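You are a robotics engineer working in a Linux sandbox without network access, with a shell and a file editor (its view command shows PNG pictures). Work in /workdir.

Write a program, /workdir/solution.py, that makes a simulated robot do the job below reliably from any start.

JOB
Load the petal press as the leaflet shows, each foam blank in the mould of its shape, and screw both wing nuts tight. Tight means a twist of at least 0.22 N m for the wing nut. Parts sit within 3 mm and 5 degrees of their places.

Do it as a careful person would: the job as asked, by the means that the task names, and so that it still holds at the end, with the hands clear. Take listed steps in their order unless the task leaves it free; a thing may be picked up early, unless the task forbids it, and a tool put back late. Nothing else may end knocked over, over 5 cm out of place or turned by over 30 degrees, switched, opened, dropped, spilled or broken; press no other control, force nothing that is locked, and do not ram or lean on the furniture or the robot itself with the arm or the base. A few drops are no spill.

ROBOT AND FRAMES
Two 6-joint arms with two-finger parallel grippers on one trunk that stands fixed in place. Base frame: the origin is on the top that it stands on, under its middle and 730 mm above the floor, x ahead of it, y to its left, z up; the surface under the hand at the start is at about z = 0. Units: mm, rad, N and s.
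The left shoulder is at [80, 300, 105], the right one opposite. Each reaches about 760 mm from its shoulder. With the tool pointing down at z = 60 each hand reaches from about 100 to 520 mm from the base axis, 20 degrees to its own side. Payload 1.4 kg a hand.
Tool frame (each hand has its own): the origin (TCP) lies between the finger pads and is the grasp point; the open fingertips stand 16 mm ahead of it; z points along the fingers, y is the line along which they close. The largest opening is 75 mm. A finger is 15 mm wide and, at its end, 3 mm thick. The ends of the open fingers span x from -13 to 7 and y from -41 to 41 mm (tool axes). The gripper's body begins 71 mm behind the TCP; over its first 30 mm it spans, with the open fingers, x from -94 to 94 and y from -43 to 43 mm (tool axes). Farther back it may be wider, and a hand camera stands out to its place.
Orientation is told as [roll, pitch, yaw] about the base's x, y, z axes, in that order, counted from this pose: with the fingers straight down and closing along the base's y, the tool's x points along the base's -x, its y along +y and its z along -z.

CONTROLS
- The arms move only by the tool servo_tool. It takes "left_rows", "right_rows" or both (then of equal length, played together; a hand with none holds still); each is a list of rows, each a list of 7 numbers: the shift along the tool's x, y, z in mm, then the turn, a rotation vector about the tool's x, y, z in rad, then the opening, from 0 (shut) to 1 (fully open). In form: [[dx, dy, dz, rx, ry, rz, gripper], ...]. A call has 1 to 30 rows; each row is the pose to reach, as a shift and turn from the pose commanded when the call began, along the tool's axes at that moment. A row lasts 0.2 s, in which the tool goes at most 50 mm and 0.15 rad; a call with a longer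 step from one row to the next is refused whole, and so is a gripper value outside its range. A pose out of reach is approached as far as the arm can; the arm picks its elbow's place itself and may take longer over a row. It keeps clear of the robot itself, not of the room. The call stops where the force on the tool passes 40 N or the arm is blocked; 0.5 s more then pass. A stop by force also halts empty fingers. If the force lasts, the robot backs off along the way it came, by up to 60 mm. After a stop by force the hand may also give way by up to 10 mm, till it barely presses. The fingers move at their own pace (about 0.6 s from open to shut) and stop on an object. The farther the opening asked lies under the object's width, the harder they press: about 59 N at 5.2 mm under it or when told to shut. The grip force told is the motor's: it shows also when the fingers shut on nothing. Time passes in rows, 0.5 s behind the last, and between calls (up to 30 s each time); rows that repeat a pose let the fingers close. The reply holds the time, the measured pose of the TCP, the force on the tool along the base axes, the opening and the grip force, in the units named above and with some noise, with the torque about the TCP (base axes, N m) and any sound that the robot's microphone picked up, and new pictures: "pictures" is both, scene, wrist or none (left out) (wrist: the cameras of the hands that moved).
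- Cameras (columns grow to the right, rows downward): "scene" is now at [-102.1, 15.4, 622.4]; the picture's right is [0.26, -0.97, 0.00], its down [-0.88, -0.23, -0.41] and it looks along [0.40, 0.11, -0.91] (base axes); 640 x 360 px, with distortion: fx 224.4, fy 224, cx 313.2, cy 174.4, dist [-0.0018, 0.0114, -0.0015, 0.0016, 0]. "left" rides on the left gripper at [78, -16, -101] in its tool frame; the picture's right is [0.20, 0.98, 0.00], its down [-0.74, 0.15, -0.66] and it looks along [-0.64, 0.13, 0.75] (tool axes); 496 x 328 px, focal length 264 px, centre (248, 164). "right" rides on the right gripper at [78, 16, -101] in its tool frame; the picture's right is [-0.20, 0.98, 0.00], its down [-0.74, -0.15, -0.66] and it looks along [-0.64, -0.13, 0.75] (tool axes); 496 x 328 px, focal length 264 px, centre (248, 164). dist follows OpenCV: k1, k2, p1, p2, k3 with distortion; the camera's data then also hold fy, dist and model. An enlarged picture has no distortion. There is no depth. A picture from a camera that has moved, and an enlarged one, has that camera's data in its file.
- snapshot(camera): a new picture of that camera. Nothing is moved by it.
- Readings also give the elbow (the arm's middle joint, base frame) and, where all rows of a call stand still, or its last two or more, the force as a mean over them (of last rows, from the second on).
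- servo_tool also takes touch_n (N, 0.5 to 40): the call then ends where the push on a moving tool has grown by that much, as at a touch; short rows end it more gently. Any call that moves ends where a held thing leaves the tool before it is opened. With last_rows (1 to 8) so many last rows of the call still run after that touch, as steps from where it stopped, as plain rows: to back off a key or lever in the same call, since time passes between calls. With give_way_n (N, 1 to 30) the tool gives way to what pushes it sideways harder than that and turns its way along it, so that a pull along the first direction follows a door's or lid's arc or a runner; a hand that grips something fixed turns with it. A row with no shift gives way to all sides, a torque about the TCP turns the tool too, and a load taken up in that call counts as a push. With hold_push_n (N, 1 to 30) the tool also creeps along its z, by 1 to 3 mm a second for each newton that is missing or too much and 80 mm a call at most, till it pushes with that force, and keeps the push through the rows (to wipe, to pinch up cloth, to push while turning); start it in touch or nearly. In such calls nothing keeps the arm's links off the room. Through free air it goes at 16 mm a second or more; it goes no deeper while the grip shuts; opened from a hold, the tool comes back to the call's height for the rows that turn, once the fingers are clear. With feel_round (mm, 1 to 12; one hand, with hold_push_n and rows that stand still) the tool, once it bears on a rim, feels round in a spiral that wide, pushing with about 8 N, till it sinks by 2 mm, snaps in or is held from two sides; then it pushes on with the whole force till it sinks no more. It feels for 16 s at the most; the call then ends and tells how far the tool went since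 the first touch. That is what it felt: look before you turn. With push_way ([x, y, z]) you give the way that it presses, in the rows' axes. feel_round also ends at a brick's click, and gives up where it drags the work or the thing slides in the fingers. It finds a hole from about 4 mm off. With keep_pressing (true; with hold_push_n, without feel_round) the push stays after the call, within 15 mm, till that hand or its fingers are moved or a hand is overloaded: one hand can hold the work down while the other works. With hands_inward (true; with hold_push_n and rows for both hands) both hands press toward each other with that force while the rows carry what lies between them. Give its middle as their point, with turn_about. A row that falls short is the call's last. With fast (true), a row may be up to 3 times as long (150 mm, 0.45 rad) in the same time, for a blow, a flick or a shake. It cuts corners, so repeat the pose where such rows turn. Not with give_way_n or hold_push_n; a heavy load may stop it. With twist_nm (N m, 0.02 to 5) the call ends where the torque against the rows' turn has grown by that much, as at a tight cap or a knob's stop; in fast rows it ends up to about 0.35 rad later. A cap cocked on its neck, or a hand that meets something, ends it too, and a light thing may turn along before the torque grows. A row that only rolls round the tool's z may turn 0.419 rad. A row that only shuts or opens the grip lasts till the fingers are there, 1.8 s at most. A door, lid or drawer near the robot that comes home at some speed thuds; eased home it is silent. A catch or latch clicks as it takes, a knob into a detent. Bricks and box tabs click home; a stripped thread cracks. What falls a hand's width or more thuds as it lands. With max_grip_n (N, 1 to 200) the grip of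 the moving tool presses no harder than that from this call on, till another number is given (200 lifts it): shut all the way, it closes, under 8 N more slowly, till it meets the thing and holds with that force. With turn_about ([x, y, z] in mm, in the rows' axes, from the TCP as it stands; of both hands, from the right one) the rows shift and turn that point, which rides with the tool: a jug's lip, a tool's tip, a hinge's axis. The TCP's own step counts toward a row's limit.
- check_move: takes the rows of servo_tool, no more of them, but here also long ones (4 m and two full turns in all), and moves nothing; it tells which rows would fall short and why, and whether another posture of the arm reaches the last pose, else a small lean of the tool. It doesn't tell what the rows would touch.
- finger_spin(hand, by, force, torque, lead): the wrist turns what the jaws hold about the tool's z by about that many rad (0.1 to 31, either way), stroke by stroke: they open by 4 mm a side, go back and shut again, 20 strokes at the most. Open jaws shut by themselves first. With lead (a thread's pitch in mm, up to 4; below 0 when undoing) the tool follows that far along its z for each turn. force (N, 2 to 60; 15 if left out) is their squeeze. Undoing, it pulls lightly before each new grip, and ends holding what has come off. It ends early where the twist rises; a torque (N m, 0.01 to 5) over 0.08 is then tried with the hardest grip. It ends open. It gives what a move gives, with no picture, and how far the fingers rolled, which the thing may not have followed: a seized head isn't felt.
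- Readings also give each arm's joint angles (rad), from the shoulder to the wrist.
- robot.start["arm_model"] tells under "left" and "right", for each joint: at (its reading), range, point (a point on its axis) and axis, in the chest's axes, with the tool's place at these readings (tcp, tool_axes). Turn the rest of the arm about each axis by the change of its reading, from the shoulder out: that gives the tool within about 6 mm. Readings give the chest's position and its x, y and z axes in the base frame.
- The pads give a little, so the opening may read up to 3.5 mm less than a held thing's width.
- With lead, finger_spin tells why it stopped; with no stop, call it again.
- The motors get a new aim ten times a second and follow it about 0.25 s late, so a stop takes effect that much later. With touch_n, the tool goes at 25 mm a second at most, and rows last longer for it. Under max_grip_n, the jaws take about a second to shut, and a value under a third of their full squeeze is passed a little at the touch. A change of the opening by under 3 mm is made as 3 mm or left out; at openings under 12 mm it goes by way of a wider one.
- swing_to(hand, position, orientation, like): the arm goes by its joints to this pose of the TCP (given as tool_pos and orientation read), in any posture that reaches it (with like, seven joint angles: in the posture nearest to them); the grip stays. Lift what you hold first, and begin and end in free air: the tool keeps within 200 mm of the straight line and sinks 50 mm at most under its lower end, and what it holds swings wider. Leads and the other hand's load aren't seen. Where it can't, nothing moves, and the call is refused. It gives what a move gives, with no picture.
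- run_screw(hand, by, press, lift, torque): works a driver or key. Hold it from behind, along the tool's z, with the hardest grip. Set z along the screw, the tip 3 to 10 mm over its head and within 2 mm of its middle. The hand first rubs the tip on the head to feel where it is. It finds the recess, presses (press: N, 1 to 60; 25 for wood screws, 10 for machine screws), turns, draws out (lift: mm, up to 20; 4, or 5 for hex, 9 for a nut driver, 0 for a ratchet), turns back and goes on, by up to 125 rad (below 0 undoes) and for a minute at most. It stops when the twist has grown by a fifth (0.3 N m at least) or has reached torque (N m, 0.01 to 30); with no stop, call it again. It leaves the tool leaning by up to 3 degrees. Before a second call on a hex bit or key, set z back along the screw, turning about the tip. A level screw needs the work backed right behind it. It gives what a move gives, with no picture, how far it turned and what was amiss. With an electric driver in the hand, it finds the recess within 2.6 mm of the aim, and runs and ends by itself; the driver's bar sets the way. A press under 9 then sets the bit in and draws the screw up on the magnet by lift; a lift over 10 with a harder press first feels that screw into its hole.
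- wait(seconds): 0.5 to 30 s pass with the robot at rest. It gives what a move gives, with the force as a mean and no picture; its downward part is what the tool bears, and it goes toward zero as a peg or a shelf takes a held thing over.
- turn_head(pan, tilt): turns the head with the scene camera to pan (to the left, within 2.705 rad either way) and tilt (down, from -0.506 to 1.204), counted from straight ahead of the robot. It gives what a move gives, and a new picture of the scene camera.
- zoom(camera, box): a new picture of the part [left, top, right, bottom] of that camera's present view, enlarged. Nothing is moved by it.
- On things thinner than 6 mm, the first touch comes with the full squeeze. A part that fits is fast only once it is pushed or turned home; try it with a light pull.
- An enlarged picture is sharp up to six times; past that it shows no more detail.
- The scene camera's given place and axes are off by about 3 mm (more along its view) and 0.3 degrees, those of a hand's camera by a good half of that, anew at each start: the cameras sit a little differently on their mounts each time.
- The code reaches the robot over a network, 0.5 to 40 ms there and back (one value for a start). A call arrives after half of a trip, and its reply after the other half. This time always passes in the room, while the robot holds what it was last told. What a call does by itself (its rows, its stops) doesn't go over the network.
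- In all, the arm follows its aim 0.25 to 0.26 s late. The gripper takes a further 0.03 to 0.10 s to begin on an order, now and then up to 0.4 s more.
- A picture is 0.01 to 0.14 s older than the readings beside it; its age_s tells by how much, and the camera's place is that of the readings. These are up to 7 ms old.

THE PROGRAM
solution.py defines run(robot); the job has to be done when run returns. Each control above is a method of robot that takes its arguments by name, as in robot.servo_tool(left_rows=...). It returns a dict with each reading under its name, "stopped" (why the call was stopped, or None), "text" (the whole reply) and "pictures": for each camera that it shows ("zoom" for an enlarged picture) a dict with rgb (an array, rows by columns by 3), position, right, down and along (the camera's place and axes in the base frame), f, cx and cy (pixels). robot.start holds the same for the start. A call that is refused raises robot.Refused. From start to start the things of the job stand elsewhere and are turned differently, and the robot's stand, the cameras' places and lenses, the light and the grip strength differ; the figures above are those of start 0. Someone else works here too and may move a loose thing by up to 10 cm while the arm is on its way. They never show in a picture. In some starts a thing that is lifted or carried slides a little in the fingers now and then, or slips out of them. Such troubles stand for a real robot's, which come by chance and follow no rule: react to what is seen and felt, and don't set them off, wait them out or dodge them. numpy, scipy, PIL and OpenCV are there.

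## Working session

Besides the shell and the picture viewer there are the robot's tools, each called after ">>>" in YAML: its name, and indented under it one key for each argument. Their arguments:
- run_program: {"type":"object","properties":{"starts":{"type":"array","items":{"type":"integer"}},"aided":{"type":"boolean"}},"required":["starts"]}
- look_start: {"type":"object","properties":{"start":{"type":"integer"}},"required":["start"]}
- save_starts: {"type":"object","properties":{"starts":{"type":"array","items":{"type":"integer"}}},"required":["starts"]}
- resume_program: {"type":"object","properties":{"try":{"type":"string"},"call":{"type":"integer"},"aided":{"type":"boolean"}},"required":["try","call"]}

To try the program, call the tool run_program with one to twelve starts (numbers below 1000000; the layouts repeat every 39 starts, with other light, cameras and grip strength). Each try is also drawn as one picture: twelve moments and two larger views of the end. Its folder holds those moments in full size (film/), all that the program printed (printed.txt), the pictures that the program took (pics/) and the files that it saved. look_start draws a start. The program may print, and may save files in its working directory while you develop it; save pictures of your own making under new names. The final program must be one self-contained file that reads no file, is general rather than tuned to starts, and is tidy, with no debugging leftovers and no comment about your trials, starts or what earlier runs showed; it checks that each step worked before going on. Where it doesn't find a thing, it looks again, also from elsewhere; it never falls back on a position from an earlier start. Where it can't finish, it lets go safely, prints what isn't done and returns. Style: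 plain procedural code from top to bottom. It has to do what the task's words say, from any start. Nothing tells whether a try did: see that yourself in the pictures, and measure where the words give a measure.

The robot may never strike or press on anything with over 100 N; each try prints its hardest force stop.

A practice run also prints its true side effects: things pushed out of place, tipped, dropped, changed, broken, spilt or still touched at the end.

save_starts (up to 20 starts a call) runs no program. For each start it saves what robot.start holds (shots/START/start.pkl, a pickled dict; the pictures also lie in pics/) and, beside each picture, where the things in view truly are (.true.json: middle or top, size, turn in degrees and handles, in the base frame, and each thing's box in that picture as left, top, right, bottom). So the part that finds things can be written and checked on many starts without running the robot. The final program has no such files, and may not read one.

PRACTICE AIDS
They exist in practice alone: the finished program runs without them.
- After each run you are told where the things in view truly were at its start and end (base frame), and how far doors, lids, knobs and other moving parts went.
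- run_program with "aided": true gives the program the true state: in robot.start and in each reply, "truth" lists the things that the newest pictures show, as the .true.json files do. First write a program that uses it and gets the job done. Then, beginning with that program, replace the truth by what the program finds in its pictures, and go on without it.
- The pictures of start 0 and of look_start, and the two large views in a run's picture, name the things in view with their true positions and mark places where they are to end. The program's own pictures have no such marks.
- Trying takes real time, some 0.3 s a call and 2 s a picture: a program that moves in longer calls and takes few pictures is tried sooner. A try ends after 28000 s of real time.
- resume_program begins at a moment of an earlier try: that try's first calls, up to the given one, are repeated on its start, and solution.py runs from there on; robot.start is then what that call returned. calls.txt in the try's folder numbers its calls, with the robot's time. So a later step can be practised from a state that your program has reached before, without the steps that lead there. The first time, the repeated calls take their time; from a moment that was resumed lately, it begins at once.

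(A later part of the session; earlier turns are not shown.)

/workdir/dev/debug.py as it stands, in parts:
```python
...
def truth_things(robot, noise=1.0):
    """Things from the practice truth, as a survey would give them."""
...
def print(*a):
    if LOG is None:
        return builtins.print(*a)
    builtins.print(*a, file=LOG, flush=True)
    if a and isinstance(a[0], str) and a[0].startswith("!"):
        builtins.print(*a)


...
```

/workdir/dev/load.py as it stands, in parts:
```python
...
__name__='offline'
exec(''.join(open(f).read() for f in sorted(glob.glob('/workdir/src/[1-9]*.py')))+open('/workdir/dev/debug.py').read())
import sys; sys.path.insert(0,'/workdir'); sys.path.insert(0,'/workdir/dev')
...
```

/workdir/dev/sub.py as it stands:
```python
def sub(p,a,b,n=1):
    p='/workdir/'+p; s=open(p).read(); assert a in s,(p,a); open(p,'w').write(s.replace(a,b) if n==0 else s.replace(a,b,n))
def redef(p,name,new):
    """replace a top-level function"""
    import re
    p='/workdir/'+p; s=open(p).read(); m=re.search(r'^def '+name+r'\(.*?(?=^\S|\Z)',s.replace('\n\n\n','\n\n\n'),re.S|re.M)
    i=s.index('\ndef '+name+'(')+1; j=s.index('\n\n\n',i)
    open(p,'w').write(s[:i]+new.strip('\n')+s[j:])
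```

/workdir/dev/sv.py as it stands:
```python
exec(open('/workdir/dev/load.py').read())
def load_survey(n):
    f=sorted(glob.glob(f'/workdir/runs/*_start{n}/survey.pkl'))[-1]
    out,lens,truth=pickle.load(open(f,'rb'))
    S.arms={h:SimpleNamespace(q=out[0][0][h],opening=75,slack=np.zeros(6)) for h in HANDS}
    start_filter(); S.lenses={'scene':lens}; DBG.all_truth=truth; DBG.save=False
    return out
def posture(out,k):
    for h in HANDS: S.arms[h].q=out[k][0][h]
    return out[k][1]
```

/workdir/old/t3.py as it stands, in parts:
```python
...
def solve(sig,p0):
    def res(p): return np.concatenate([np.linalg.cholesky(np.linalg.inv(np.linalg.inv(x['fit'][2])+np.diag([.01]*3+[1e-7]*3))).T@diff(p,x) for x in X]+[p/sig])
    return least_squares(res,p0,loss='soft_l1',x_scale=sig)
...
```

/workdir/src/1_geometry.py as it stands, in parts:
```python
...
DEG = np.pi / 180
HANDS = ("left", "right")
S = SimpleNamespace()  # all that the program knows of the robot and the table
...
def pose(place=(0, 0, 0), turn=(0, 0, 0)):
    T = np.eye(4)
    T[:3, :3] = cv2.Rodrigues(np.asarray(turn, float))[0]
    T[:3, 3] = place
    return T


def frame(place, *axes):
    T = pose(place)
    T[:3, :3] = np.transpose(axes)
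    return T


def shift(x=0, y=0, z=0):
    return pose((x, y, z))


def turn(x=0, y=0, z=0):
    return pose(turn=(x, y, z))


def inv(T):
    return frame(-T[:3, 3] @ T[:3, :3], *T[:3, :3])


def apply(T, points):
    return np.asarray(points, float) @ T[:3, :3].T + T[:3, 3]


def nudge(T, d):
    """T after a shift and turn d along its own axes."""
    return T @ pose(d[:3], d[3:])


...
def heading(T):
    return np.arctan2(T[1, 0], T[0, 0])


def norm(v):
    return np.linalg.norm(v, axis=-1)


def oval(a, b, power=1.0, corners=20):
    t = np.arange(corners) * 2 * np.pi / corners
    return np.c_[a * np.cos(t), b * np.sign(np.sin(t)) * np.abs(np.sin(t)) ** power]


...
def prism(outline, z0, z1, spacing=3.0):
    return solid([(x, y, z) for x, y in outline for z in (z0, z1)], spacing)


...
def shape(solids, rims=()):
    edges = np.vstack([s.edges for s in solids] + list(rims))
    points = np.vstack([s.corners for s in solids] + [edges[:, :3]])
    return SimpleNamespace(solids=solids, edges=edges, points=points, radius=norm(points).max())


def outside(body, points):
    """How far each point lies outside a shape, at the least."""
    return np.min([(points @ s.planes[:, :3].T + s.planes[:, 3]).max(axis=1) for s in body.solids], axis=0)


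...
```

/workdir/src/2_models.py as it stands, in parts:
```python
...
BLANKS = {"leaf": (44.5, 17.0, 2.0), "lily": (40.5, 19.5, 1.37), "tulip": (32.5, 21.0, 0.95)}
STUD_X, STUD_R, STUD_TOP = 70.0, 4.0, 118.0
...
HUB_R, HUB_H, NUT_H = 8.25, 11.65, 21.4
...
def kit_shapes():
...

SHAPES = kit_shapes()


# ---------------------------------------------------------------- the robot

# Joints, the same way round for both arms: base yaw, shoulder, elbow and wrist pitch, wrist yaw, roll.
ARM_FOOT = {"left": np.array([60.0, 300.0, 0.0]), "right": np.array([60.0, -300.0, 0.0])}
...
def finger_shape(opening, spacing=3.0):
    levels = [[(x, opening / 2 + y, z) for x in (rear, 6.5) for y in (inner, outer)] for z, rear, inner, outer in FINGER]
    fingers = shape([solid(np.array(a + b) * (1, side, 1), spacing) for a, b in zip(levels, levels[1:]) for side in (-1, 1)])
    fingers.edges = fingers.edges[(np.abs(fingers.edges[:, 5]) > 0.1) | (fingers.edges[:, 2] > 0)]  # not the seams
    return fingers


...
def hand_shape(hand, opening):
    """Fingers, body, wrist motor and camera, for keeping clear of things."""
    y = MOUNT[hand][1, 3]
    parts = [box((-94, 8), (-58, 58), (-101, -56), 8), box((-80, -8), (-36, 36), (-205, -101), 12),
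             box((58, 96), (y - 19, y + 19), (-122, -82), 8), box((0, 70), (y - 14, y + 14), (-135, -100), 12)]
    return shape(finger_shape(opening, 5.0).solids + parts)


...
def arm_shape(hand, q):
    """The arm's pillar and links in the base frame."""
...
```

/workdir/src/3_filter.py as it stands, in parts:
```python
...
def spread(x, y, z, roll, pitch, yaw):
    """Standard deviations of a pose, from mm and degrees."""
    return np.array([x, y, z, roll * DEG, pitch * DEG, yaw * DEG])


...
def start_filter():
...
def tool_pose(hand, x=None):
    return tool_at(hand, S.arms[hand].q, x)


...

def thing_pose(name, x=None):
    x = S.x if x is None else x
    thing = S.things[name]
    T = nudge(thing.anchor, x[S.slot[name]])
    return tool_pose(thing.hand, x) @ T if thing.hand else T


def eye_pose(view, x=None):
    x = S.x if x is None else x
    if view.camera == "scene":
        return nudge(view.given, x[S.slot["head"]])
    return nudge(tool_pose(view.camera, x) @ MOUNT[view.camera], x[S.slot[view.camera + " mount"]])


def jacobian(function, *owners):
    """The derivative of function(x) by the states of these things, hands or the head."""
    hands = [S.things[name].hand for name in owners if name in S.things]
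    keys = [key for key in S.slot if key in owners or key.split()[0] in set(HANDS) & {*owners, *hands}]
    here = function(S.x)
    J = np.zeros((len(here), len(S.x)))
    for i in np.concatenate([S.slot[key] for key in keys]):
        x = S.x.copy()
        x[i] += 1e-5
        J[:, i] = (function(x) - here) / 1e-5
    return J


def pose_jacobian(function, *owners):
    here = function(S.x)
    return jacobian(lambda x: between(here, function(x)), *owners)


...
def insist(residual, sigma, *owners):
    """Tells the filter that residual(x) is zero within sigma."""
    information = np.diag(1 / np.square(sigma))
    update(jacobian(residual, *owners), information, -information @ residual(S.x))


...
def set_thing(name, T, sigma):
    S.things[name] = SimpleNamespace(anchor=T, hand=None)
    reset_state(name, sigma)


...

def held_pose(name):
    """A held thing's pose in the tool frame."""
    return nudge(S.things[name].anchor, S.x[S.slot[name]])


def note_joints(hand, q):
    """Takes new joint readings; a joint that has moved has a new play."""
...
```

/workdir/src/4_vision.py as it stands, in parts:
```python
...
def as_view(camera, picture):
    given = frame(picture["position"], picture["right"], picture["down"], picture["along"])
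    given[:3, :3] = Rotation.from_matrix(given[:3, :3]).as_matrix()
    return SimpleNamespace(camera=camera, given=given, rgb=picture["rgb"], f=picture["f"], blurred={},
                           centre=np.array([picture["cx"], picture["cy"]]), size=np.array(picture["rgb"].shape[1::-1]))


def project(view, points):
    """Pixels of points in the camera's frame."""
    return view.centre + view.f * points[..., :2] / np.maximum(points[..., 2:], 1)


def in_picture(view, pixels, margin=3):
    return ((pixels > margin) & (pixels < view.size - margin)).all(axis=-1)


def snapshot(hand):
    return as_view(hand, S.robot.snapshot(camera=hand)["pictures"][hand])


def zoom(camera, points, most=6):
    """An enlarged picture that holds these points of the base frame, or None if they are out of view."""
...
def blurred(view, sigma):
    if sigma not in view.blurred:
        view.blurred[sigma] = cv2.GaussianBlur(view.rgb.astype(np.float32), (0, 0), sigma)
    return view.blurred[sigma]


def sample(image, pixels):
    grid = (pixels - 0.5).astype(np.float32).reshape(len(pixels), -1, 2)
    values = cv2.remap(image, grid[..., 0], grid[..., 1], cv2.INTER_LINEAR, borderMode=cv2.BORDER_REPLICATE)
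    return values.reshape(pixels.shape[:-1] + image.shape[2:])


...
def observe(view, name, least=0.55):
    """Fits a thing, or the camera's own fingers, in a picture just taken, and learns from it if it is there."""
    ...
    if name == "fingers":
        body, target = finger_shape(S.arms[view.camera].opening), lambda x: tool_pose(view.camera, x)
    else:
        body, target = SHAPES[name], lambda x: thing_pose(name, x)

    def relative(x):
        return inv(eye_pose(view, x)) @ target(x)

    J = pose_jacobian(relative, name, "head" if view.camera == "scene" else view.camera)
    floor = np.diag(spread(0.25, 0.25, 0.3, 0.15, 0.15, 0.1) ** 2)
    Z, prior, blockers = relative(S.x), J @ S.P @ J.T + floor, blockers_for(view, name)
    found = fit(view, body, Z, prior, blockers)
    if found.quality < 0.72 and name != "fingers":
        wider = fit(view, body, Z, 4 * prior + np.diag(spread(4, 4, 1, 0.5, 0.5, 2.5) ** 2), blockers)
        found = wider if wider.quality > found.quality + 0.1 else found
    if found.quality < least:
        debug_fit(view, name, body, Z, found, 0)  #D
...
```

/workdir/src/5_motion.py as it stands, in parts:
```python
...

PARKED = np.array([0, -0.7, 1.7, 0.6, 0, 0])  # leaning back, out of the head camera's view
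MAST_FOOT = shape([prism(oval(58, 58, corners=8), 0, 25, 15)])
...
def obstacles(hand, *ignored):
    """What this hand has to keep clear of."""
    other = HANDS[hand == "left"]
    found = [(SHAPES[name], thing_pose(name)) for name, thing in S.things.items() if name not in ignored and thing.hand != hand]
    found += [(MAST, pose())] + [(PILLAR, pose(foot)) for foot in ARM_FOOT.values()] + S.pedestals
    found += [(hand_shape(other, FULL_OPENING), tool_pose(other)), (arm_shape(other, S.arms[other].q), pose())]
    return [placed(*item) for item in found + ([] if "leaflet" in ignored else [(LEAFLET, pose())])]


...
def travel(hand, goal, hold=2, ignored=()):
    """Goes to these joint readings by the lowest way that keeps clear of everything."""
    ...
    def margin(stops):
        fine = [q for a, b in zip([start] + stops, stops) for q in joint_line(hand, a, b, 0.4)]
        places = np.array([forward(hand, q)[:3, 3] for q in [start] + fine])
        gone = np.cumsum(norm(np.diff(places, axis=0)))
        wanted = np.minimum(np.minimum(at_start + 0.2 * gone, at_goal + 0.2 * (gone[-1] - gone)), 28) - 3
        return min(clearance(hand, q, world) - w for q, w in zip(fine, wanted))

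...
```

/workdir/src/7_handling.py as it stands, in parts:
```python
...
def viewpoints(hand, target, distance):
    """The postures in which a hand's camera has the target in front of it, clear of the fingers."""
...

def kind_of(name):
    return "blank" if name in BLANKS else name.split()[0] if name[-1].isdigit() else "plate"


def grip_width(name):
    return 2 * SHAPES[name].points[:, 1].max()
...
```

View /workdir/pics/a.png

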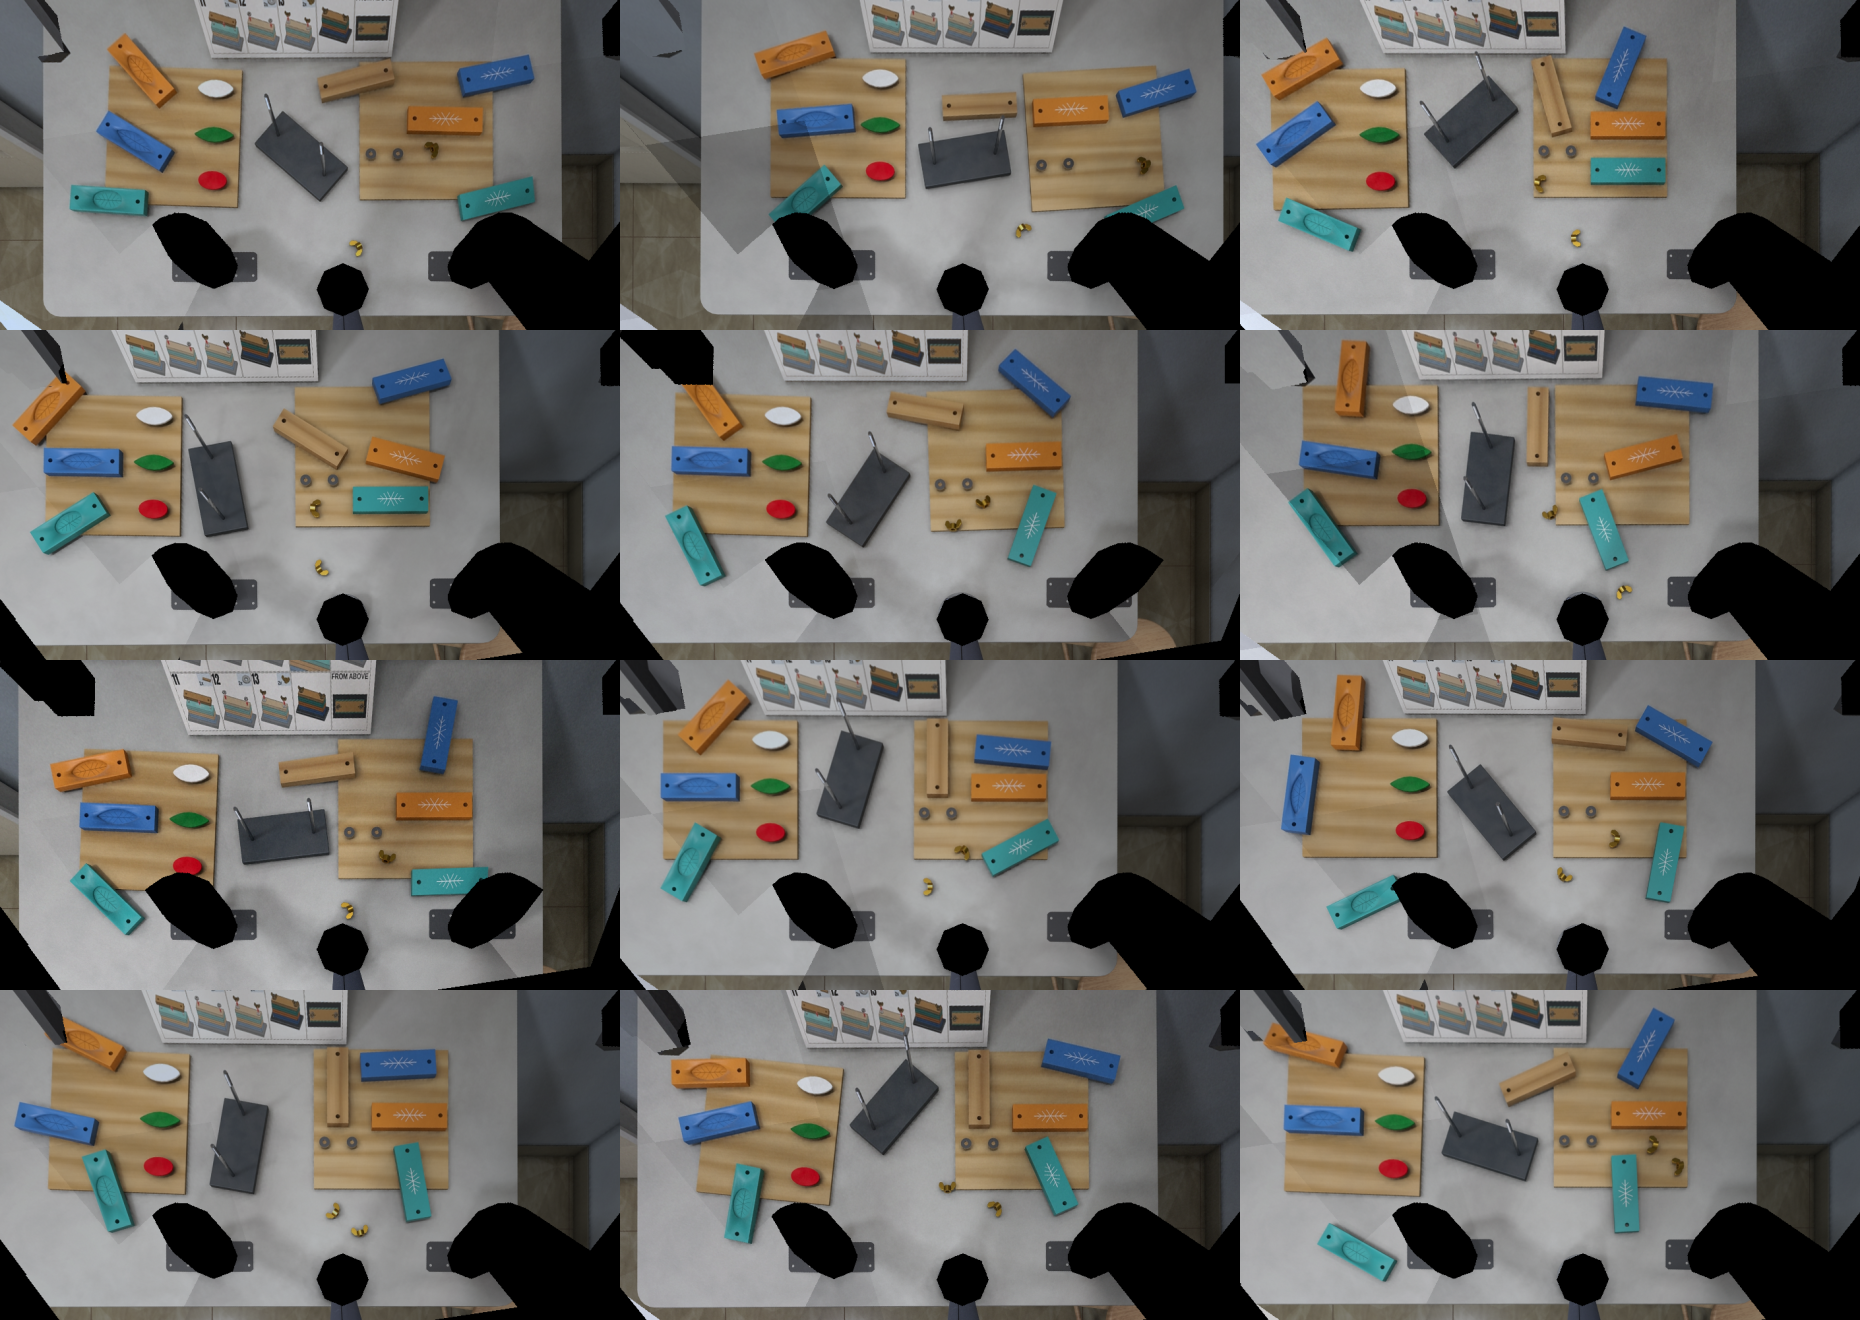

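```bash
cd /workdir && cat > src/6_survey.py <<'EOF'
# ---------------------------------------------------------------- surveying the table

CELL = 2.0  # mm to a pixel of the map, a picture of the table as from straight above
GRID = np.stack(np.meshgrid(np.arange(-90, 660, CELL), np.arange(-630, 780, CELL), [15.0]), axis=-1)[:, :, 0]
COLOURS = {  # log red and log blue over green, and log brightness, against the table's grey; then how far they vary
    "table": ((0, 0, -0.1), (0.06, 0.06, 0.35)), "wood": ((0.2, -0.37, -0.2), (0.08, 0.12, 0.4)),
    "base": ((-0.06, 0.07, -0.9), (0.12, 0.12, 0.25)), "washer": ((0.05, -0.07, -0.65), (0.1, 0.13, 0.25)),
    "nut": ((0.2, -1.0, -0.9), (0.12, 0.3, 0.7)), "blue": ((-0.57, 0.46, -0.55), (0.2, 0.15, 0.5)),
    "orange": ((0.46, -0.85, -0.5), (0.11, 0.25, 0.5)), "teal": ((-0.86, 0.02, -0.45), (0.3, 0.12, 0.5)),
    "leaf": ((-1.2, -0.75, -1.0), (0.4, 0.25, 0.5)), "lily": ((-0.02, 0.02, 0.35), (0.08, 0.08, 0.27)),
    "tulip": ((2.2, 0.56, -1.1), (0.7, 0.5, 0.5))}
RESTING = {"base": (0, spread(3, 3, 0.2, 0.05, 0.05, 3)), "plate": (3, spread(4, 4, 3, 4, 2.5, 3)),
           "blank": (12, spread(3, 3, 4, 1, 1, 5)), "washer": (12, spread(3, 3, 4, 1, 1, 1)),
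           "nut": (3, spread(3, 3, 3, 5, 5, 8))}  # the height at which things lie, and the doubt about a new find
SWUNG_IN = np.array([0.6, 0.45, 0.85, 0.3, 0, 0])  # the right arm reaching inward, to show the table behind it


def covered(view, bodies):
    """The pixels of a picture that these shapes cover, each given with its pose in the base frame."""
    mask, back = np.zeros(view.size[::-1], np.uint8), inv(eye_pose(view))
    for body, T in bodies:
        for points in (apply(back @ T, part.corners) for part in body.solids):
            if points[:, 2].max() > 20:
                cv2.fillConvexPoly(mask, cv2.convexHull(project(view, np.maximum(points, (-9e9, -9e9, 20))).astype(np.int32)), 1)
    return mask


def tones(rgb):
    logs = np.log(rgb + 4)
    return np.stack([logs[..., 0] - logs[..., 1], logs[..., 2] - logs[..., 1], logs.mean(axis=-1)], axis=-1)


def likeness(shades, colour):
    middle, scatter = COLOURS[colour]
    return np.exp(-(((shades - middle) / scatter) ** 2).sum(axis=-1) / 2).astype(np.float32)


def table_map(views):
    """The map of these pictures in tones against the table's grey, which is the commonest pale colour."""
    colours, seen = np.zeros(GRID.shape, np.float32), np.zeros(GRID.shape[:2], bool)
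    for view in views:
        bodies = [(MAST_FOOT, pose())] + [(SHAPES[name], thing_pose(name)) for name in S.things if S.things[name].holder]
        for hand in HANDS:
            opening = round(S.arms[hand].opening)
            bodies += [(finger_shape(opening), tool_pose(hand))] if hand == view.camera else [
                (hand_shape(hand, opening), tool_pose(hand)), (arm_shape(hand, S.arms[hand].q), pose())]
        points = apply(inv(eye_pose(view)), GRID)
        pixels = project(view, points)
        fresh = in_picture(view, pixels, 1) & (points[..., 2] > 0) & ~seen & (sample(covered(view, bodies), pixels) == 0)
        colours[fresh] = sample(blurred(view, 0.6), pixels)[fresh]
        seen |= fresh
    shades = tones(colours)
    some = shades[seen & (norm(GRID[..., :2] - (250, 100)) < 480)]
    some = some[::1 + len(some) // 1500]
    alike = norm((some[:, None] - some) / (0.05, 0.05, 0.25)) < 1
    grey = np.median(some[alike[(alike.sum(axis=1) * np.exp(-(norm(some[:, :2]) / 0.35) ** 2)).argmax()]], axis=0)
    return SimpleNamespace(shades=shades - grey, seen=seen, grey=grey)


def at_points(image, points):
    """The values of a map at these points of the base frame."""
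    return sample(image.astype(np.float32), (points[..., :2] - GRID[0, 0, :2]) / CELL + 0.5)


def footprint(name, yaw, margin=0.0):
    """A thing's outline on the map, filled and grown by a margin."""
    body = SHAPES[name].solids[0]
    span = np.arange(-(size := int(norm(body.corners[:, :2]).max() / CELL) + 10), size + 1) * CELL
    points = np.stack(np.meshgrid(span, span, [1.0]), axis=-1).reshape(-1, 3)
    sides = body.planes[np.abs(body.planes[:, 2]) < 0.5]
    inside = (apply(turn(z=-yaw), points) @ sides[:, :3].T + sides[:, 3]).max(axis=1) < margin
    return inside.reshape(len(span), -1).astype(np.float32)


def mean_under(image, mask):
    return cv2.filter2D(image, -1, mask / mask.sum(), borderType=cv2.BORDER_CONSTANT)


def candidates(chart, name):
    """Poses on the map at which there is a patch of a thing's colour and outline, the likeliest first."""
    kind, seen = kind_of(name), chart.seen.astype(np.float32)
    like = likeness(chart.shades, "wood" if name == "bar" else name.split()[0]) * seen
    light = chart.shades[..., 2].astype(np.float32)
    holes = np.clip(cv2.medianBlur(np.uint8(np.clip(light * 50 + 150, 0, 255)), 11) / 50 - 3 - light, 0, 0.8) / 0.8
    inner, outer = (8, 17) if kind == "nut" else (0, 3)
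    yaws, scores = np.arange(0, 180, 180 if kind in ("nut", "washer") else 6) * DEG, []
    for yaw in yaws:
        inside, ring = footprint(name, yaw, inner), footprint(name, yaw, outer + 7) - footprint(name, yaw, outer)
        shown = mean_under(seen, inside)
        score = mean_under(like, inside) / (shown + 0.01) * (1.6 if kind == "nut" else 1)
        if name == "bar":
            score *= np.minimum(*(at_points(cv2.dilate(holes, np.ones((5, 5))), GRID + side * STUD_X * turn(z=yaw)[:3, 0])
                                  for side in (-1, 1)))
        else:
            score -= mean_under(like, ring)
        scores.append(score * (shown > 0.7) * (GRID[..., 0] < 600))
    best, found = np.max(scores, axis=0), []
    while len(found) < 6 and best.max() > 0.3:
        cell = np.unravel_index(best.argmax(), best.shape)
        found.append(pose(GRID[cell], (0, 0, yaws[np.argmax([score[cell] for score in scores])])))
        print(f"   candidate {name} {best.max():.2f} {GRID[cell][:2]} {heading(found[-1]) / DEG:.0f}")  #D
        best[norm(GRID - GRID[cell]) < max(0.6 * SHAPES[name].radius, 22)] = 0
    return found


def has_veins(chart, T):
    """Whether the plate at T bears a cover's white pattern."""
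    points = apply(T, np.stack(np.meshgrid(np.arange(-40, 41, 2), np.arange(-16, 17, 2), [0]), axis=-1)[:, :, 0])
    strength = norm(at_points(chart.shades, points)[..., :2])[at_points(chart.seen, points) > 0.99]
    print(f"   veins {np.percentile(strength, 8) / np.percentile(strength, 70):.2f}")  #D
    return np.percentile(strength, 8) < 0.6 * np.percentile(strength, 70)


def nut_pose(view, chart, T):
    """The pose in which a nut best covers the brass in the picture near T."""
    body, back = SHAPES["nut 1"], inv(eye_pose(view))
    brass = likeness(tones(blurred(view, 0.7)) - chart.grey, "nut") > 0.3
    brass &= covered(view, [(shape([prism(oval(27, 27), -12, 5)]), T)]) > 0
    lying = shift(z=HUB_R) @ turn(y=np.pi / 2)
    best = (0, T)
    for yaw, rest in product(np.arange(0, 360, 12) * DEG, (lying, lying @ turn(z=0.3), lying @ turn(z=-0.3), pose())):
        N = pose((*T[:2, 3], RESTING["nut"][0]), (0, 0, yaw)) @ rest
        if brass.any() and (mask := covered(view, [(body, N)])).any():
            off = (np.argwhere(brass).mean(axis=0) - np.argwhere(mask).mean(axis=0))[::-1] / view.f * (back @ N)[2, 3]
            slant = (back[:2, :2] - np.outer((back @ N)[:2, 3], back[2, :2]) / (back @ N)[2, 3])
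            N = shift(*np.linalg.solve(slant, off)) @ N
            mask = covered(view, [(body, N)]) > 0
            best = max(best, ((mask & brass).sum() / (mask | brass).sum(), N), key=lambda option: option[0])
    print(f"   nut overlap {best[0]:.2f}")  #D
    return best[1]


def recognise(chart, camera, name):
    """Tries the map's candidates for a thing in a close picture each, until its model fits."""
    kind = kind_of(name)
    for T in candidates(chart, name):
        taken = any(outside(SHAPES[other], apply(inv(thing_pose(other)), [T[:3, 3]]))[0] < 10 and kind_of(other) == kind
                    for other in S.things)
        if taken or name.endswith(("mould", "cover")) and has_veins(chart, T) != name.endswith("cover"):
            continue
        view = zoom(camera, apply(T, 1.4 * SHAPES[name].points * (1, 1, 0.8)), 6 if camera == "scene" else 2.2)
        if view is None:
            continue
        height, sigma = RESTING[kind]
        if kind == "nut":
            T = nut_pose(view, chart, T)
        else:
            T = shift(z=height - T[2, 3]) @ T
        set_thing(name, T, sigma)
        if observe(view, name):
            return True
        del S.things[name]
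    return False


def head_map():
    """The map as the head camera sees it, from nine enlarged pictures."""
    size = S.lenses["scene"].size
    boxes = [[int(v) for v in np.r_[size * corner, size * corner + 0.36 * size]] for corner in product((0, 0.32, 0.64), repeat=2)]
    return table_map([as_view("scene", S.robot.zoom(camera="scene", box=part)["pictures"]["zoom"]) for part in boxes])


def park(hand):
    if np.abs(S.arms[hand].q - PARKED).max() > 0.1:
        travel(hand, PARKED, hold=1)


def maps_from_everywhere():
    """Maps by the head with the arms in different places, then by the hands, each with its camera."""
    for hand in HANDS:
        park(hand)
    yield head_map(), "scene"
    for hand, side in zip(HANDS, (1, -1)):
        travel(hand, SWUNG_IN * (-side, 1, 1, 1, 1, 1))
        yield head_map(), "scene"
        park(hand)
    for (x, y), (hand, side) in product(((200, 430), (400, 150), (430, 480), (160, 70)), zip(HANDS, (1, -1))):
        for q in viewpoints(hand, np.array([x, y * side, 0.0]), 330)[:1]:
            travel(hand, q, hold=3)
            yield table_map([snapshot(hand)]), hand
            park(hand)


def find(*names):
    """Finds these things anew, looking from more and more places. False if one stays missing."""
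    for name in names:
        S.things.pop(name, None)
    for chart, camera in maps_from_everywhere():
        for name in names:
            if name not in S.things:
                recognise(chart, camera, name)
        if all(name in S.things for name in names):
            return True
    return False
EOF
python3 - <<'EOF'
import sys,re; sys.path.insert(0,'/workdir/dev')
from sub import *
sub('src/3_filter.py','''def thing_pose(name, x=None):
    x = S.x if x is None else x
    thing = S.things[name]
    T = nudge(thing.anchor, x[S.slot[name]])
    return tool_pose(thing.hand, x) @ T if thing.hand else T
''','''def holder_pose(holder, x):
    """The pose of what a thing moves with: a hand, the press's base or, as None, the table."""
    return tool_pose(holder, x) if holder in HANDS else thing_pose(holder, x) if holder else np.eye(4)


def held_pose(name, x=None):
    """A thing's pose in the frame of its holder."""
    return nudge(S.things[name].anchor, (S.x if x is None else x)[S.slot[name]])


def thing_pose(name, x=None):
    return holder_pose(S.things[name].holder, x) @ held_pose(name, x)
''')
sub('src/3_filter.py','''    hands = [S.things[name].hand for name in owners if name in S.things]
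    keys = [key for key in S.slot if key in owners or key.split()[0] in set(HANDS) & {*owners, *hands}]
''','''    owners = {*owners, *(S.things[name].holder for name in owners if name in S.things)}
    keys = [key for key in S.slot if key in owners or key.split()[0] in owners & set(HANDS)]
''')
sub('src/3_filter.py','SimpleNamespace(anchor=T, hand=None)','SimpleNamespace(anchor=T, holder=None)')
redef('src/3_filter.py','attach','''
def attach(name, holder):
    """From now on the thing moves with this holder."""
    def local(x):
        return inv(holder_pose(holder, x)) @ thing_pose(name, x)

    F = np.eye(len(S.x))
    F[S.slot[name]] = pose_jacobian(local, name, holder)
    S.things[name] = SimpleNamespace(anchor=local(S.x), holder=holder)
    S.x[S.slot[name]] = 0
    S.P = F @ S.P @ F.T
''')
sub('src/3_filter.py','''def held_pose(name):
    """A held thing's pose in the tool frame."""
    return nudge(S.things[name].anchor, S.x[S.slot[name]])


''','')
sub('src/5_motion.py','thing.hand','thing.holder',0)
sub('src/5_motion.py','PARKED = np.array([0, -0.7, 1.7, 0.6, 0, 0])','PARKED = np.array([0, -0.65, 1.5, 0.1, 0, 0])')
sub('src/7_handling.py','''def kind_of(name):
    return "blank" if name in BLANKS else name.split()[0] if name[-1].isdigit() else "plate"


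''','')
sub('src/2_models.py','''SHAPES = kit_shapes()
''','''SHAPES = kit_shapes()


def kind_of(name):
    return "blank" if name in BLANKS else name.split()[0] if name.startswith(("base", "washer", "nut")) else "plate"
''')
EOF
cat >> dev/sv.py <<'EOF'
def emulate(views):
    """zoom from the saved tiles"""
    def fake(camera, points, most=6):
        lens=S.lenses['scene']; E=eye_pose(lens); p=apply(inv(E),points); px=project(lens,p)
        k=1/np.clip(((px.max(0)-px.min(0)+8)/lens.size).max(),1/most,1)
        z=p.mean(0)/norm(p.mean(0)); x=np.cross((0,1,0),z); x/=norm(x); R=frame((0,0,0),x,np.cross(z,x),z)
        v=SimpleNamespace(camera='scene',given=lens.given@R,f=lens.f*k,blurred={},centre=lens.size/2,size=lens.size)
        uv=np.stack(np.meshgrid(np.arange(640)+.5,np.arange(360)+.5),-1); rays=np.dstack([(uv-v.centre)/v.f,np.ones((360,640))])*500
        rgb=np.zeros((360,640,3),np.uint8)
        for t in views:
            q=project(t,apply(inv(t.given)@v.given,rays)); m=in_picture(t,q,1); rgb[m]=sample(t.rgb,q)[m]
        v.rgb=rgb; return v
    globals()['zoom']=fake
EOF
cat > /tmp/t.py <<'EOF'
exec(open('/workdir/dev/sv.py').read())
import io,contextlib
for n in map(int,sys.argv[1].split(',')):
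    out=load_survey(n); truth_things(None); tr={k:thing_pose(k) for k in S.things}; start_filter()
    t=time.time(); buf=io.StringIO()
    with contextlib.redirect_stdout(buf):
      for k in (0,1):
        views=posture(out,k); emulate(views); chart=table_map(views)
        for name in SHAPES:
            if name not in S.things: recognise(chart,'scene',name)
    open(f'/tmp/sv{n}.txt','w').write(buf.getvalue())
    msg=[]
    for name in SHAPES:
        if name not in S.things: msg.append(name+' MISSING'); continue
        if name not in tr: continue
        T=thing_pose(name); c=[k for k in tr if k[:-1]==name[:-1]] if name[-1].isdigit() else [name]
        k=min(c,key=lambda k:norm(tr[k][:2,3]-T[:2,3])); d=norm(tr[k][:2,3]-T[:2,3])
        a=0 if 'washer' in name else np.degrees(np.arccos(min(1,tr[k][:3,2]@T[:3,2]))) if 'nut' in name else np.degrees(np.arccos(min(1,abs(tr[k][:3,0]@T[:3,0]))))
        if d>9 or a>6: msg.append(f'{name} d={d:.0f} a={a:.0f}')
    print(n,f'{time.time()-t:.0f}s',msg)
EOF
python3 /tmp/t.py 0,1,2,3,4,6 & python3 /tmp/t.py 8,12,15,16,17,18; wait; cut -c1-100 /tmp/sv0.txt | head -70
```

```text
8 22s []
12 21s []
15 20s []
16 19s ['blue mould d=16 a=1', 'leaf d=10 a=2', 'orange mould d=10 a=2', 'lily d=12 a=1', 'teal mould d=12 a=4', 'tulip d=10 a=1']
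17 18s ['base d=10 a=0', 'blue mould d=10 a=1', 'blue cover d=11 a=1', 'leaf d=9 a=1', 'orange mould d=10 a=0', 'orange cover d=9 a=1']
18 20s ['blue mould d=11 a=1', 'leaf d=10 a=2', 'lily d=10 a=1']
0 21s ['bar d=9 a=3', 'orange mould d=10 a=1']
1 27s ['washer 2 MISSING']
2 20s []
3 19s []
4 26s ['bar d=313 a=79', 'blue mould d=10 a=1', 'orange mould d=16 a=1', 'lily d=11 a=1']
6 17s ['lily d=10 a=1']
   candidate base 0.84 [304.  94.] 48
   candidate base 0.65 [ 362. -590.] 90
   candidate base 0.57 [ 598. -548.] 0
   candidate base 0.51 [ 480. -590.] 90
   candidate base 0.39 [360. 158.] 48
   candidate base 0.39 [384. 730.] 0
   fit#1 scene base: q=0.90 n=496 chi=3.9 d=[ 8.07 -6.34 -9.65 -0.06 -0.07  1.19]
   candidate bar 0.70 [480. -30.] 108
   candidate bar 0.63 [426. 348.] 96
   candidate bar 0.61 [234. 360.] 54
   candidate bar 0.59 [304. 286.] 48
   candidate bar 0.55 [202. 404.] 6
   candidate bar 0.55 [ 426. -124.] 18
   fit#2 scene bar: q=0.63 n=274 chi=7.5 d=[ 2.35  6.21  3.03  1.22  2.7  -5.7 ]
   candidate blue mould 0.84 [338. 472.] 60
   candidate blue mould 0.81 [ 488. -348.] 102
   candidate blue mould 0.49 [310. 424.] 60
   candidate blue mould 0.48 [366. 520.] 60
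   candidate blue mould 0.44 [ 478. -294.] 102
   candidate blue mould 0.43 [ 500. -402.] 102
   veins 0.94
   fit#3 scene blue mould: q=0.82 n=300 chi=0.6 d=[ 2.68  0.43  0.77 -0.15 -0.12 -1.35]
   candidate blue cover 0.84 [338. 472.] 60
   candidate blue cover 0.81 [ 488. -348.] 102
   candidate blue cover 0.49 [310. 424.] 60
   candidate blue cover 0.48 [366. 520.] 60
   candidate blue cover 0.44 [ 478. -294.] 102
   candidate blue cover 0.43 [ 500. -402.] 102
   veins 0.52
   fit#4 scene blue cover: q=0.86 n=280 chi=2.6 d=[-2.7  -1.12  1.2  -0.59 -3.14  2.05]
   candidate leaf 0.83 [352. 292.] 90
   candidate leaf 0.35 [344. 266.] 60
   candidate leaf 0.35 [360. 318.] 66
   fit#5 scene leaf: q=0.87 n=104 chi=0.8 d=[-0.13  0.39  1.6   0.13 -0.74 -1.24]
   candidate orange mould 0.77 [500. 458.] 42
   candidate orange mould 0.75 [ 388. -232.] 90
   candidate orange mould 0.46 [540. 496.] 42
   candidate orange mould 0.46 [460. 420.] 42
   candidate orange mould 0.37 [ 386. -288.] 90
   candidate orange mould 0.37 [ 392. -176.] 84
   veins 0.87
   fit#6 scene orange mould: q=0.91 n=300 chi=0.1 d=[ 0.98  0.37  0.82 -0.33 -0.1  -0.44]
   candidate orange cover 0.77 [500. 458.] 42
   candidate orange cover 0.75 [ 388. -232.] 90
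   candidate orange cover 0.46 [540. 496.] 42
   candidate orange cover 0.46 [460. 420.] 42
   candidate orange cover 0.37 [ 386. -288.] 90
   candidate orange cover 0.37 [ 392. -176.] 84
   veins 0.38
   fit#7 scene orange cover: q=0.84 n=280 chi=1.2 d=[-0.83  2.17  2.12  0.28  0.77 -1.8 ]
   candidate lily 0.87 [458. 290.] 90
   candidate lily 0.37 [464. 266.] 120
   candidate lily 0.36 [106. 506.] 108
   candidate lily 0.34 [552.  30.] 78
   candidate lily 0.34 [452. 314.] 120
   candidate lily 0.34 [-54. 760.] 6
   fit#8 scene lily: q=0.75 n=91 chi=0.2 d=[-0.01 -0.34 -0.8   0.31 -0.01 -1.44]
   candidate teal mould 0.84 [204. 534.] 84
   candidate teal mould 0.77 [ 208. -350.] 102
   candidate teal mould 0.61 [212. 590.] 78
   candidate teal mould 0.52 [198. 480.] 84
   candidate teal mould 0.46 [ 196. -296.] 102
   candidate teal mould 0.41 [ 220. -404.] 102
   veins 0.83
   fit#9 scene teal mould: q=0.87 n=264 chi=0.7 d=[ 0.28 -0.18  1.24 -0.3  -0.04  2.2 ]
   candidate teal cover 0.84 [204. 534.] 84
   candidate teal cover 0.77 [ 208. -350.] 102
   candidate teal cover 0.61 [212. 590.] 78
   candidate teal cover 0.52 [198. 480.] 84
   candidate teal cover 0.46 [ 196. -296.] 102
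```

```bash
cd /workdir && python3 - <<'EOF'
import sys,re; sys.path.insert(0,'/workdir/dev')
from sub import *
sub('src/6_survey.py','''    light = chart.shades[..., 2].astype(np.float32)
    holes = np.clip(cv2.medianBlur(np.uint8(np.clip(light * 50 + 150, 0, 255)), 11) / 50 - 3 - light, 0, 0.8) / 0.8
''','''    light = cv2.GaussianBlur(chart.shades[..., 2], (0, 0), 0.8)
    around = np.min([at_points(light, GRID[..., :2] + step) for step in oval(9, 9, corners=8)], axis=0)
    holes = cv2.dilate(np.clip((around - light) / 0.5, 0, 1), np.ones((4, 4)))
''')
sub('src/6_survey.py','''np.minimum(*(at_points(cv2.dilate(holes, np.ones((5, 5))), GRID + side * STUD_X * turn(z=yaw)[:3, 0])
                                  for side in (-1, 1)))''','''np.minimum(*(at_points(holes, GRID + side * STUD_X * turn(z=yaw)[:3, 0]) for side in (-1, 1)))''')
sub('src/6_survey.py','''        set_thing(name, T, sigma)
''','''        set_thing(name, T, sigma + (40, 40, 0, 0, 0, 0))
        spotted = (inv(eye_pose(view)) @ T)[:3, 3]
        insist(lambda x: (inv(eye_pose(view, x)) @ thing_pose(name, x))[:3, 3] - spotted, (3, 3, 40), name, owner_of(view))
''')
sub('src/6_survey.py','''{"base": (0, spread(3, 3, 0.2, 0.05, 0.05, 3)), "plate": (3, spread(4, 4, 3, 4, 2.5, 3)),
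           "blank": (12, spread(3, 3, 4, 1, 1, 5)), "washer": (12, spread(3, 3, 4, 1, 1, 1)),
           "nut": (3, spread(3, 3, 3, 5, 5, 8))}''','''{"base": (0, spread(40, 40, 0.2, 0.05, 0.05, 3)), "plate": (4, spread(40, 40, 3, 4, 2.5, 3)),
           "blank": (12, spread(40, 40, 4, 1, 1, 5)), "washer": (12, spread(40, 40, 4, 1, 1, 1)),
           "nut": (3, spread(40, 40, 3, 5, 5, 8))}''')
sub('src/6_survey.py','set_thing(name, T, sigma + (40, 40, 0, 0, 0, 0))','set_thing(name, T, sigma)')
sub('src/4_vision.py','name, "head" if view.camera == "scene" else view.camera)','name, view.camera)')
sub('src/6_survey.py','name, owner_of(view))','name, camera)')
sub('src/3_filter.py','"head"','"scene"',0)
sub('dev/debug.py','"head"','"scene"',0)
sub('src/6_survey.py','''        if kind == "nut":
            T = nut_pose(view, chart, T)
        else:
            T = shift(z=height - T[2, 3]) @ T
''','''        T = nut_pose(view, chart, T) if kind == "nut" else shift(z=height - T[2, 3]) @ T
''')
EOF
grep -n "washer" /tmp/sv1.txt | head -20; python3 /tmp/t.py 0,1,2,3,4,6 & python3 /tmp/t.py 8,12,15,16,17,18; wait; for k in "candidate bar" ; do for n in 0 1 2 3 4 6 8 12 15 16 17 18; do grep "$k" /tmp/sv$n.txt | head -2 | awk '{printf "%s ",$3}'; grep "scene bar" /tmp/sv$n.txt | awk '{printf "%s ",$4}'; echo -n "| "; done; done; echo; cat /tmp/sv*.txt | grep veins | awk '{print $2}' | sort -u | tr '\n' ' '; echo; cat /tmp/sv*.txt | grep overlap | awk '{print $3}' | sort | tr '\n' ' '; cat /tmp/sv*.txt | grep "scene nut" | awk '{print $5}' | sort | tr '\n' ' ';echo;  cat /tmp/sv*.txt | grep "scene washer" | awk '{print $5}' | sort | tr '\n' ' '
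```

```text
79:   candidate washer 1 0.62 [-84. 366.] 0
80:   candidate washer 1 0.57 [ 284. -180.] 0
81:   candidate washer 1 0.52 [318. 708.] 0
82:   candidate washer 1 0.45 [252. 652.] 0
83:   candidate washer 1 0.44 [ -76. -354.] 0
84:   candidate washer 1 0.44 [ -84. -404.] 0
85:   fit#29 scene washer 1: q=0.01 n=67 chi=0.0 d=[ 0.04  0.09  0.08 -0.    0.    0.  ]
86:   fit#30 scene washer 1: q=0.80 n=76 chi=0.0 d=[-0.27 -0.46  0.13  0.03 -0.03 -0.  ]
91:   candidate washer 2 0.62 [-84. 366.] 0
92:   candidate washer 2 0.57 [ 284. -180.] 0
93:   candidate washer 2 0.52 [318. 708.] 0
94:   candidate washer 2 0.45 [252. 652.] 0
95:   candidate washer 2 0.44 [ -76. -354.] 0
96:   candidate washer 2 0.44 [ -84. -404.] 0
97:   fit#32 scene washer 2: q=0.01 n=66 chi=0.0 d=[ 0.05  0.05  0.05 -0.    0.    0.  ]
98:   fit#33 scene washer 2: q=0.01 n=45 chi=0.0 d=[ 0.05  0.03  0.1   0.   -0.    0.  ]
99:   fit#34 scene washer 2: q=0.20 n=76 chi=0.0 d=[ -6.79 -19.06 -26.4    0.14   0.3   -0.12]
100:   fit#35 scene washer 2: q=0.25 n=75 chi=0.0 d=[ 5.5   6.39 -5.72 -0.07  0.01 -0.  ]
101:   fit#36 scene washer 2: q=0.35 n=44 chi=0.0 d=[-29.57 -19.65  19.88   0.19  -0.09  -0.07]
106:   candidate washer 2 0.50 [ 284. -180.] 0
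8 22s ['teal mould d=19 a=5']
12 19s []
15 19s ['blue cover d=9 a=0', 'teal cover d=9 a=3', 'nut 1 d=11 a=1']
16 20s ['blue mould d=10 a=1', 'leaf d=9 a=1', 'orange mould d=10 a=2']
17 19s ['blue cover d=10 a=1']
18 21s ['blue mould d=9 a=1', 'leaf d=10 a=2', 'orange mould d=9 a=1', 'lily d=9 a=1']
0 21s ['bar d=10 a=3']
1 25s ['washer 2 MISSING']
2 20s []
3 20s []
4 31s ['base d=9 a=1', 'bar MISSING', 'blue mould d=13 a=1', 'blue cover d=10 a=2', 'leaf d=11 a=1', 'orange mould d=19 a=1', 'orange cover d=10 a=1', 'lily d=14 a=1', 'teal mould d=10 a=3', 'tulip d=11 a=0', 'washer 1 d=10 a=0', 'washer 2 d=9 a=0', 'nut 2 d=9 a=2']
6 17s ['orange mould d=10 a=3', 'lily d=10 a=1']
0.70 0.44 q=0.65 | 0.81 0.43 q=0.85 | 0.87 0.58 q=0.78 | 0.90 0.46 q=0.82 | 0.86 0.60 q=0.55 q=0.14 q=0.14 q=0.13 q=0.13 q=0.21 q=0.53 q=0.14 q=0.25 q=0.18 q=0.17 | 0.88 0.42 q=0.76 | 0.82 0.48 q=0.63 | 0.90 0.60 q=0.87 | 0.83 0.34 q=0.73 | 0.87 q=0.91 | 0.80 0.55 q=0.89 | 0.88 0.50 q=0.68 | 
0.01 0.03 0.04 0.29 0.31 0.32 0.33 0.34 0.35 0.36 0.37 0.38 0.40 0.41 0.43 0.44 0.45 0.46 0.47 0.48 0.49 0.50 0.52 0.54 0.61 0.65 0.66 0.67 0.68 0.72 0.75 0.76 0.77 0.81 0.82 0.83 0.84 0.85 0.86 0.87 0.88 0.89 0.90 0.91 0.92 0.93 0.94 
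0.45 0.55 0.55 0.56 0.56 0.56 0.58 0.59 0.59 0.59 0.59 0.63 0.64 0.65 0.66 0.70 0.71 0.72 0.73 0.74 0.78 0.81 0.81 0.82 q=0.59 q=0.60 q=0.62 q=0.63 q=0.63 q=0.67 q=0.67 q=0.68 q=0.68 q=0.69 q=0.72 q=0.73 q=0.73 q=0.73 q=0.73 q=0.74 q=0.76 q=0.76 q=0.78 q=0.78 q=0.79 q=0.80 q=0.80 q=0.80 
q=0.00 q=0.00 q=0.01 q=0.07 q=0.10 q=0.11 q=0.11 q=0.13 q=0.15 q=0.19 q=0.23 q=0.26 q=0.28 q=0.68 q=0.68 q=0.70 q=0.70 q=0.74 q=0.75 q=0.75 q=0.75 q=0.75 q=0.76 q=0.76 q=0.76 q=0.77 q=0.78 q=0.78 q=0.79 q=0.79 q=0.80 q=0.80 q=0.81 q=0.81 q=0.82 q=0.82 
```

```bash
cd /workdir && python3 - <<'EOF'
import sys,re; sys.path.insert(0,'/workdir/dev')
from sub import *
redef('src/6_survey.py','candidates','''
def candidates(chart, name):
    """Poses on the map with a patch of a thing's colour and outline, each with its score, the best first.
    The bar has the colour of the boards and is told by its two holes."""
    kind, seen = kind_of(name), chart.seen.astype(np.float32)
    like = likeness(chart.shades, "wood" if name == "bar" else name.split()[0]) * seen
    ground = np.maximum(likeness(chart.shades, "wood"), likeness(chart.shades, "table")) * seen
    light = cv2.GaussianBlur(chart.shades[..., 2], (0, 0), 0.8)
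    around = np.min([at_points(light, GRID[..., :2] + step) for step in oval(9, 9, corners=8)], axis=0)
    holes = cv2.dilate(np.clip((around - light) / 0.5, 0, 1), np.ones((4, 4)))
    inner, outer = (8, 17) if kind == "nut" else (0, 3)
    yaws, scores = np.arange(0, 180, 180 if kind in ("nut", "washer") else 6) * DEG, []
    for yaw in yaws:
        inside, ring = footprint(name, yaw, inner), footprint(name, yaw, outer + 7) - footprint(name, yaw, outer)
        shown = mean_under(seen, inside)
        score = mean_under(like, inside) / (shown + 0.01)
        if name == "bar":
            score *= np.minimum(*(at_points(holes, GRID + side * STUD_X * turn(z=yaw)[:3, 0]) for side in (-1, 1)))
        else:
            score -= mean_under(like, ring)
        if kind in ("nut", "washer"):
            score *= 1.7 * np.minimum(1, 1.5 * mean_under(ground, ring))
        scores.append(score * (shown > 0.7) * (np.abs(GRID[..., 0] - 280) < 320))
    best, found = np.max(scores, axis=0), []
    while len(found) < 6 and best.max() > (0.25 if kind in ("nut", "washer") else 0.45):
        cell = np.unravel_index(best.argmax(), best.shape)
        found.append((pose(GRID[cell], (0, 0, yaws[np.argmax([score[cell] for score in scores])])), best[cell]))
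        print(f"   candidate {name} {best.max():.2f} {GRID[cell][:2]} {heading(found[-1][0]) / DEG:.0f}")  #D
        best[norm(GRID - GRID[cell]) < max(0.8 * SHAPES[name].radius, 20)] = 0
    return found
''')
sub('src/6_survey.py','for T in candidates(chart, name):','for T, score in candidates(chart, name):')
sub('src/6_survey.py','if observe(view, name):','if observe(view, name, np.clip(1.15 - score, 0.45, 0.65)):')
sub('src/6_survey.py','< 0.6 * np.percentile','< 0.65 * np.percentile')
sub('src/6_survey.py','"washer": ((0.05, -0.07, -0.65), (0.1, 0.13, 0.25))','"washer": ((0.05, -0.07, -0.7), (0.11, 0.14, 0.3))')
EOF
python3 /tmp/t.py 0,1,2,3,4,6 | grep -o "^[0-9]* [0-9]*s\|[a-z 0-9]* MISSING\|[a-z0-9 ]* d=[0-9]* a=[0-9][0-9]\|[a-z0-9 ]* d=[2-9][0-9]*[0-9]" & python3 /tmp/t.py 8,12,15,16,17,18 | grep -o "^[0-9]* [0-9]*s\|[a-z 0-9]* MISSING\|[a-z0-9 ]* d=[0-9]* a=[0-9][0-9]\|[a-z0-9 ]* d=[2-9][0-9]*[0-9]"; wait; for k in "washer 1" "nut 1"; do for n in 0 1 2 3 4 6 8 12 15 16 17 18; do grep "candidate $k" /tmp/sv$n.txt | head -3 | awk '{printf "%s ",$4}'; echo -n "| "; done; echo; done; cat /tmp/sv*.txt | grep -B1 "fit.* mould" | grep veins | awk '{print $2}' | sort | head -4 | tr '\n' ' '; cat /tmp/sv*.txt | grep -B1 "fit.* cover" | grep veins | awk '{print $2}' | sort | tail -4 | tr '\n' ' '
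```

```text
0 20s
1 20s
orange mould MISSING
2 22s
3 21s
4 24s
nut 2 MISSING
6 19s
8 25s
nut 2 MISSING
12 20s
15 21s
16 21s
17 20s
18 21s
1.14 1.00 0.59 | 1.09 0.88 0.47 | 1.09 1.07 0.53 | 1.04 1.04 0.55 | 1.11 1.10 0.52 | 1.10 1.08 0.53 | 1.03 0.97 0.51 | 1.09 1.08 0.55 | 1.02 1.02 0.50 | 1.05 1.04 0.49 | 1.09 1.05 0.48 | 1.05 1.03 0.49 | 
0.41 0.41 | 0.45 0.36 | 0.54 0.40 | 0.46 0.43 0.26 | 0.65 0.36 | 0.63 0.39 | 0.47 0.44 | 0.66 0.38 | 0.55 0.55 0.29 | 0.49 0.44 | 0.64 0.62 | 0.65 0.56 0.26 | 
0.65 0.66 0.67 0.68 0.50 0.52 0.52 0.54 
```

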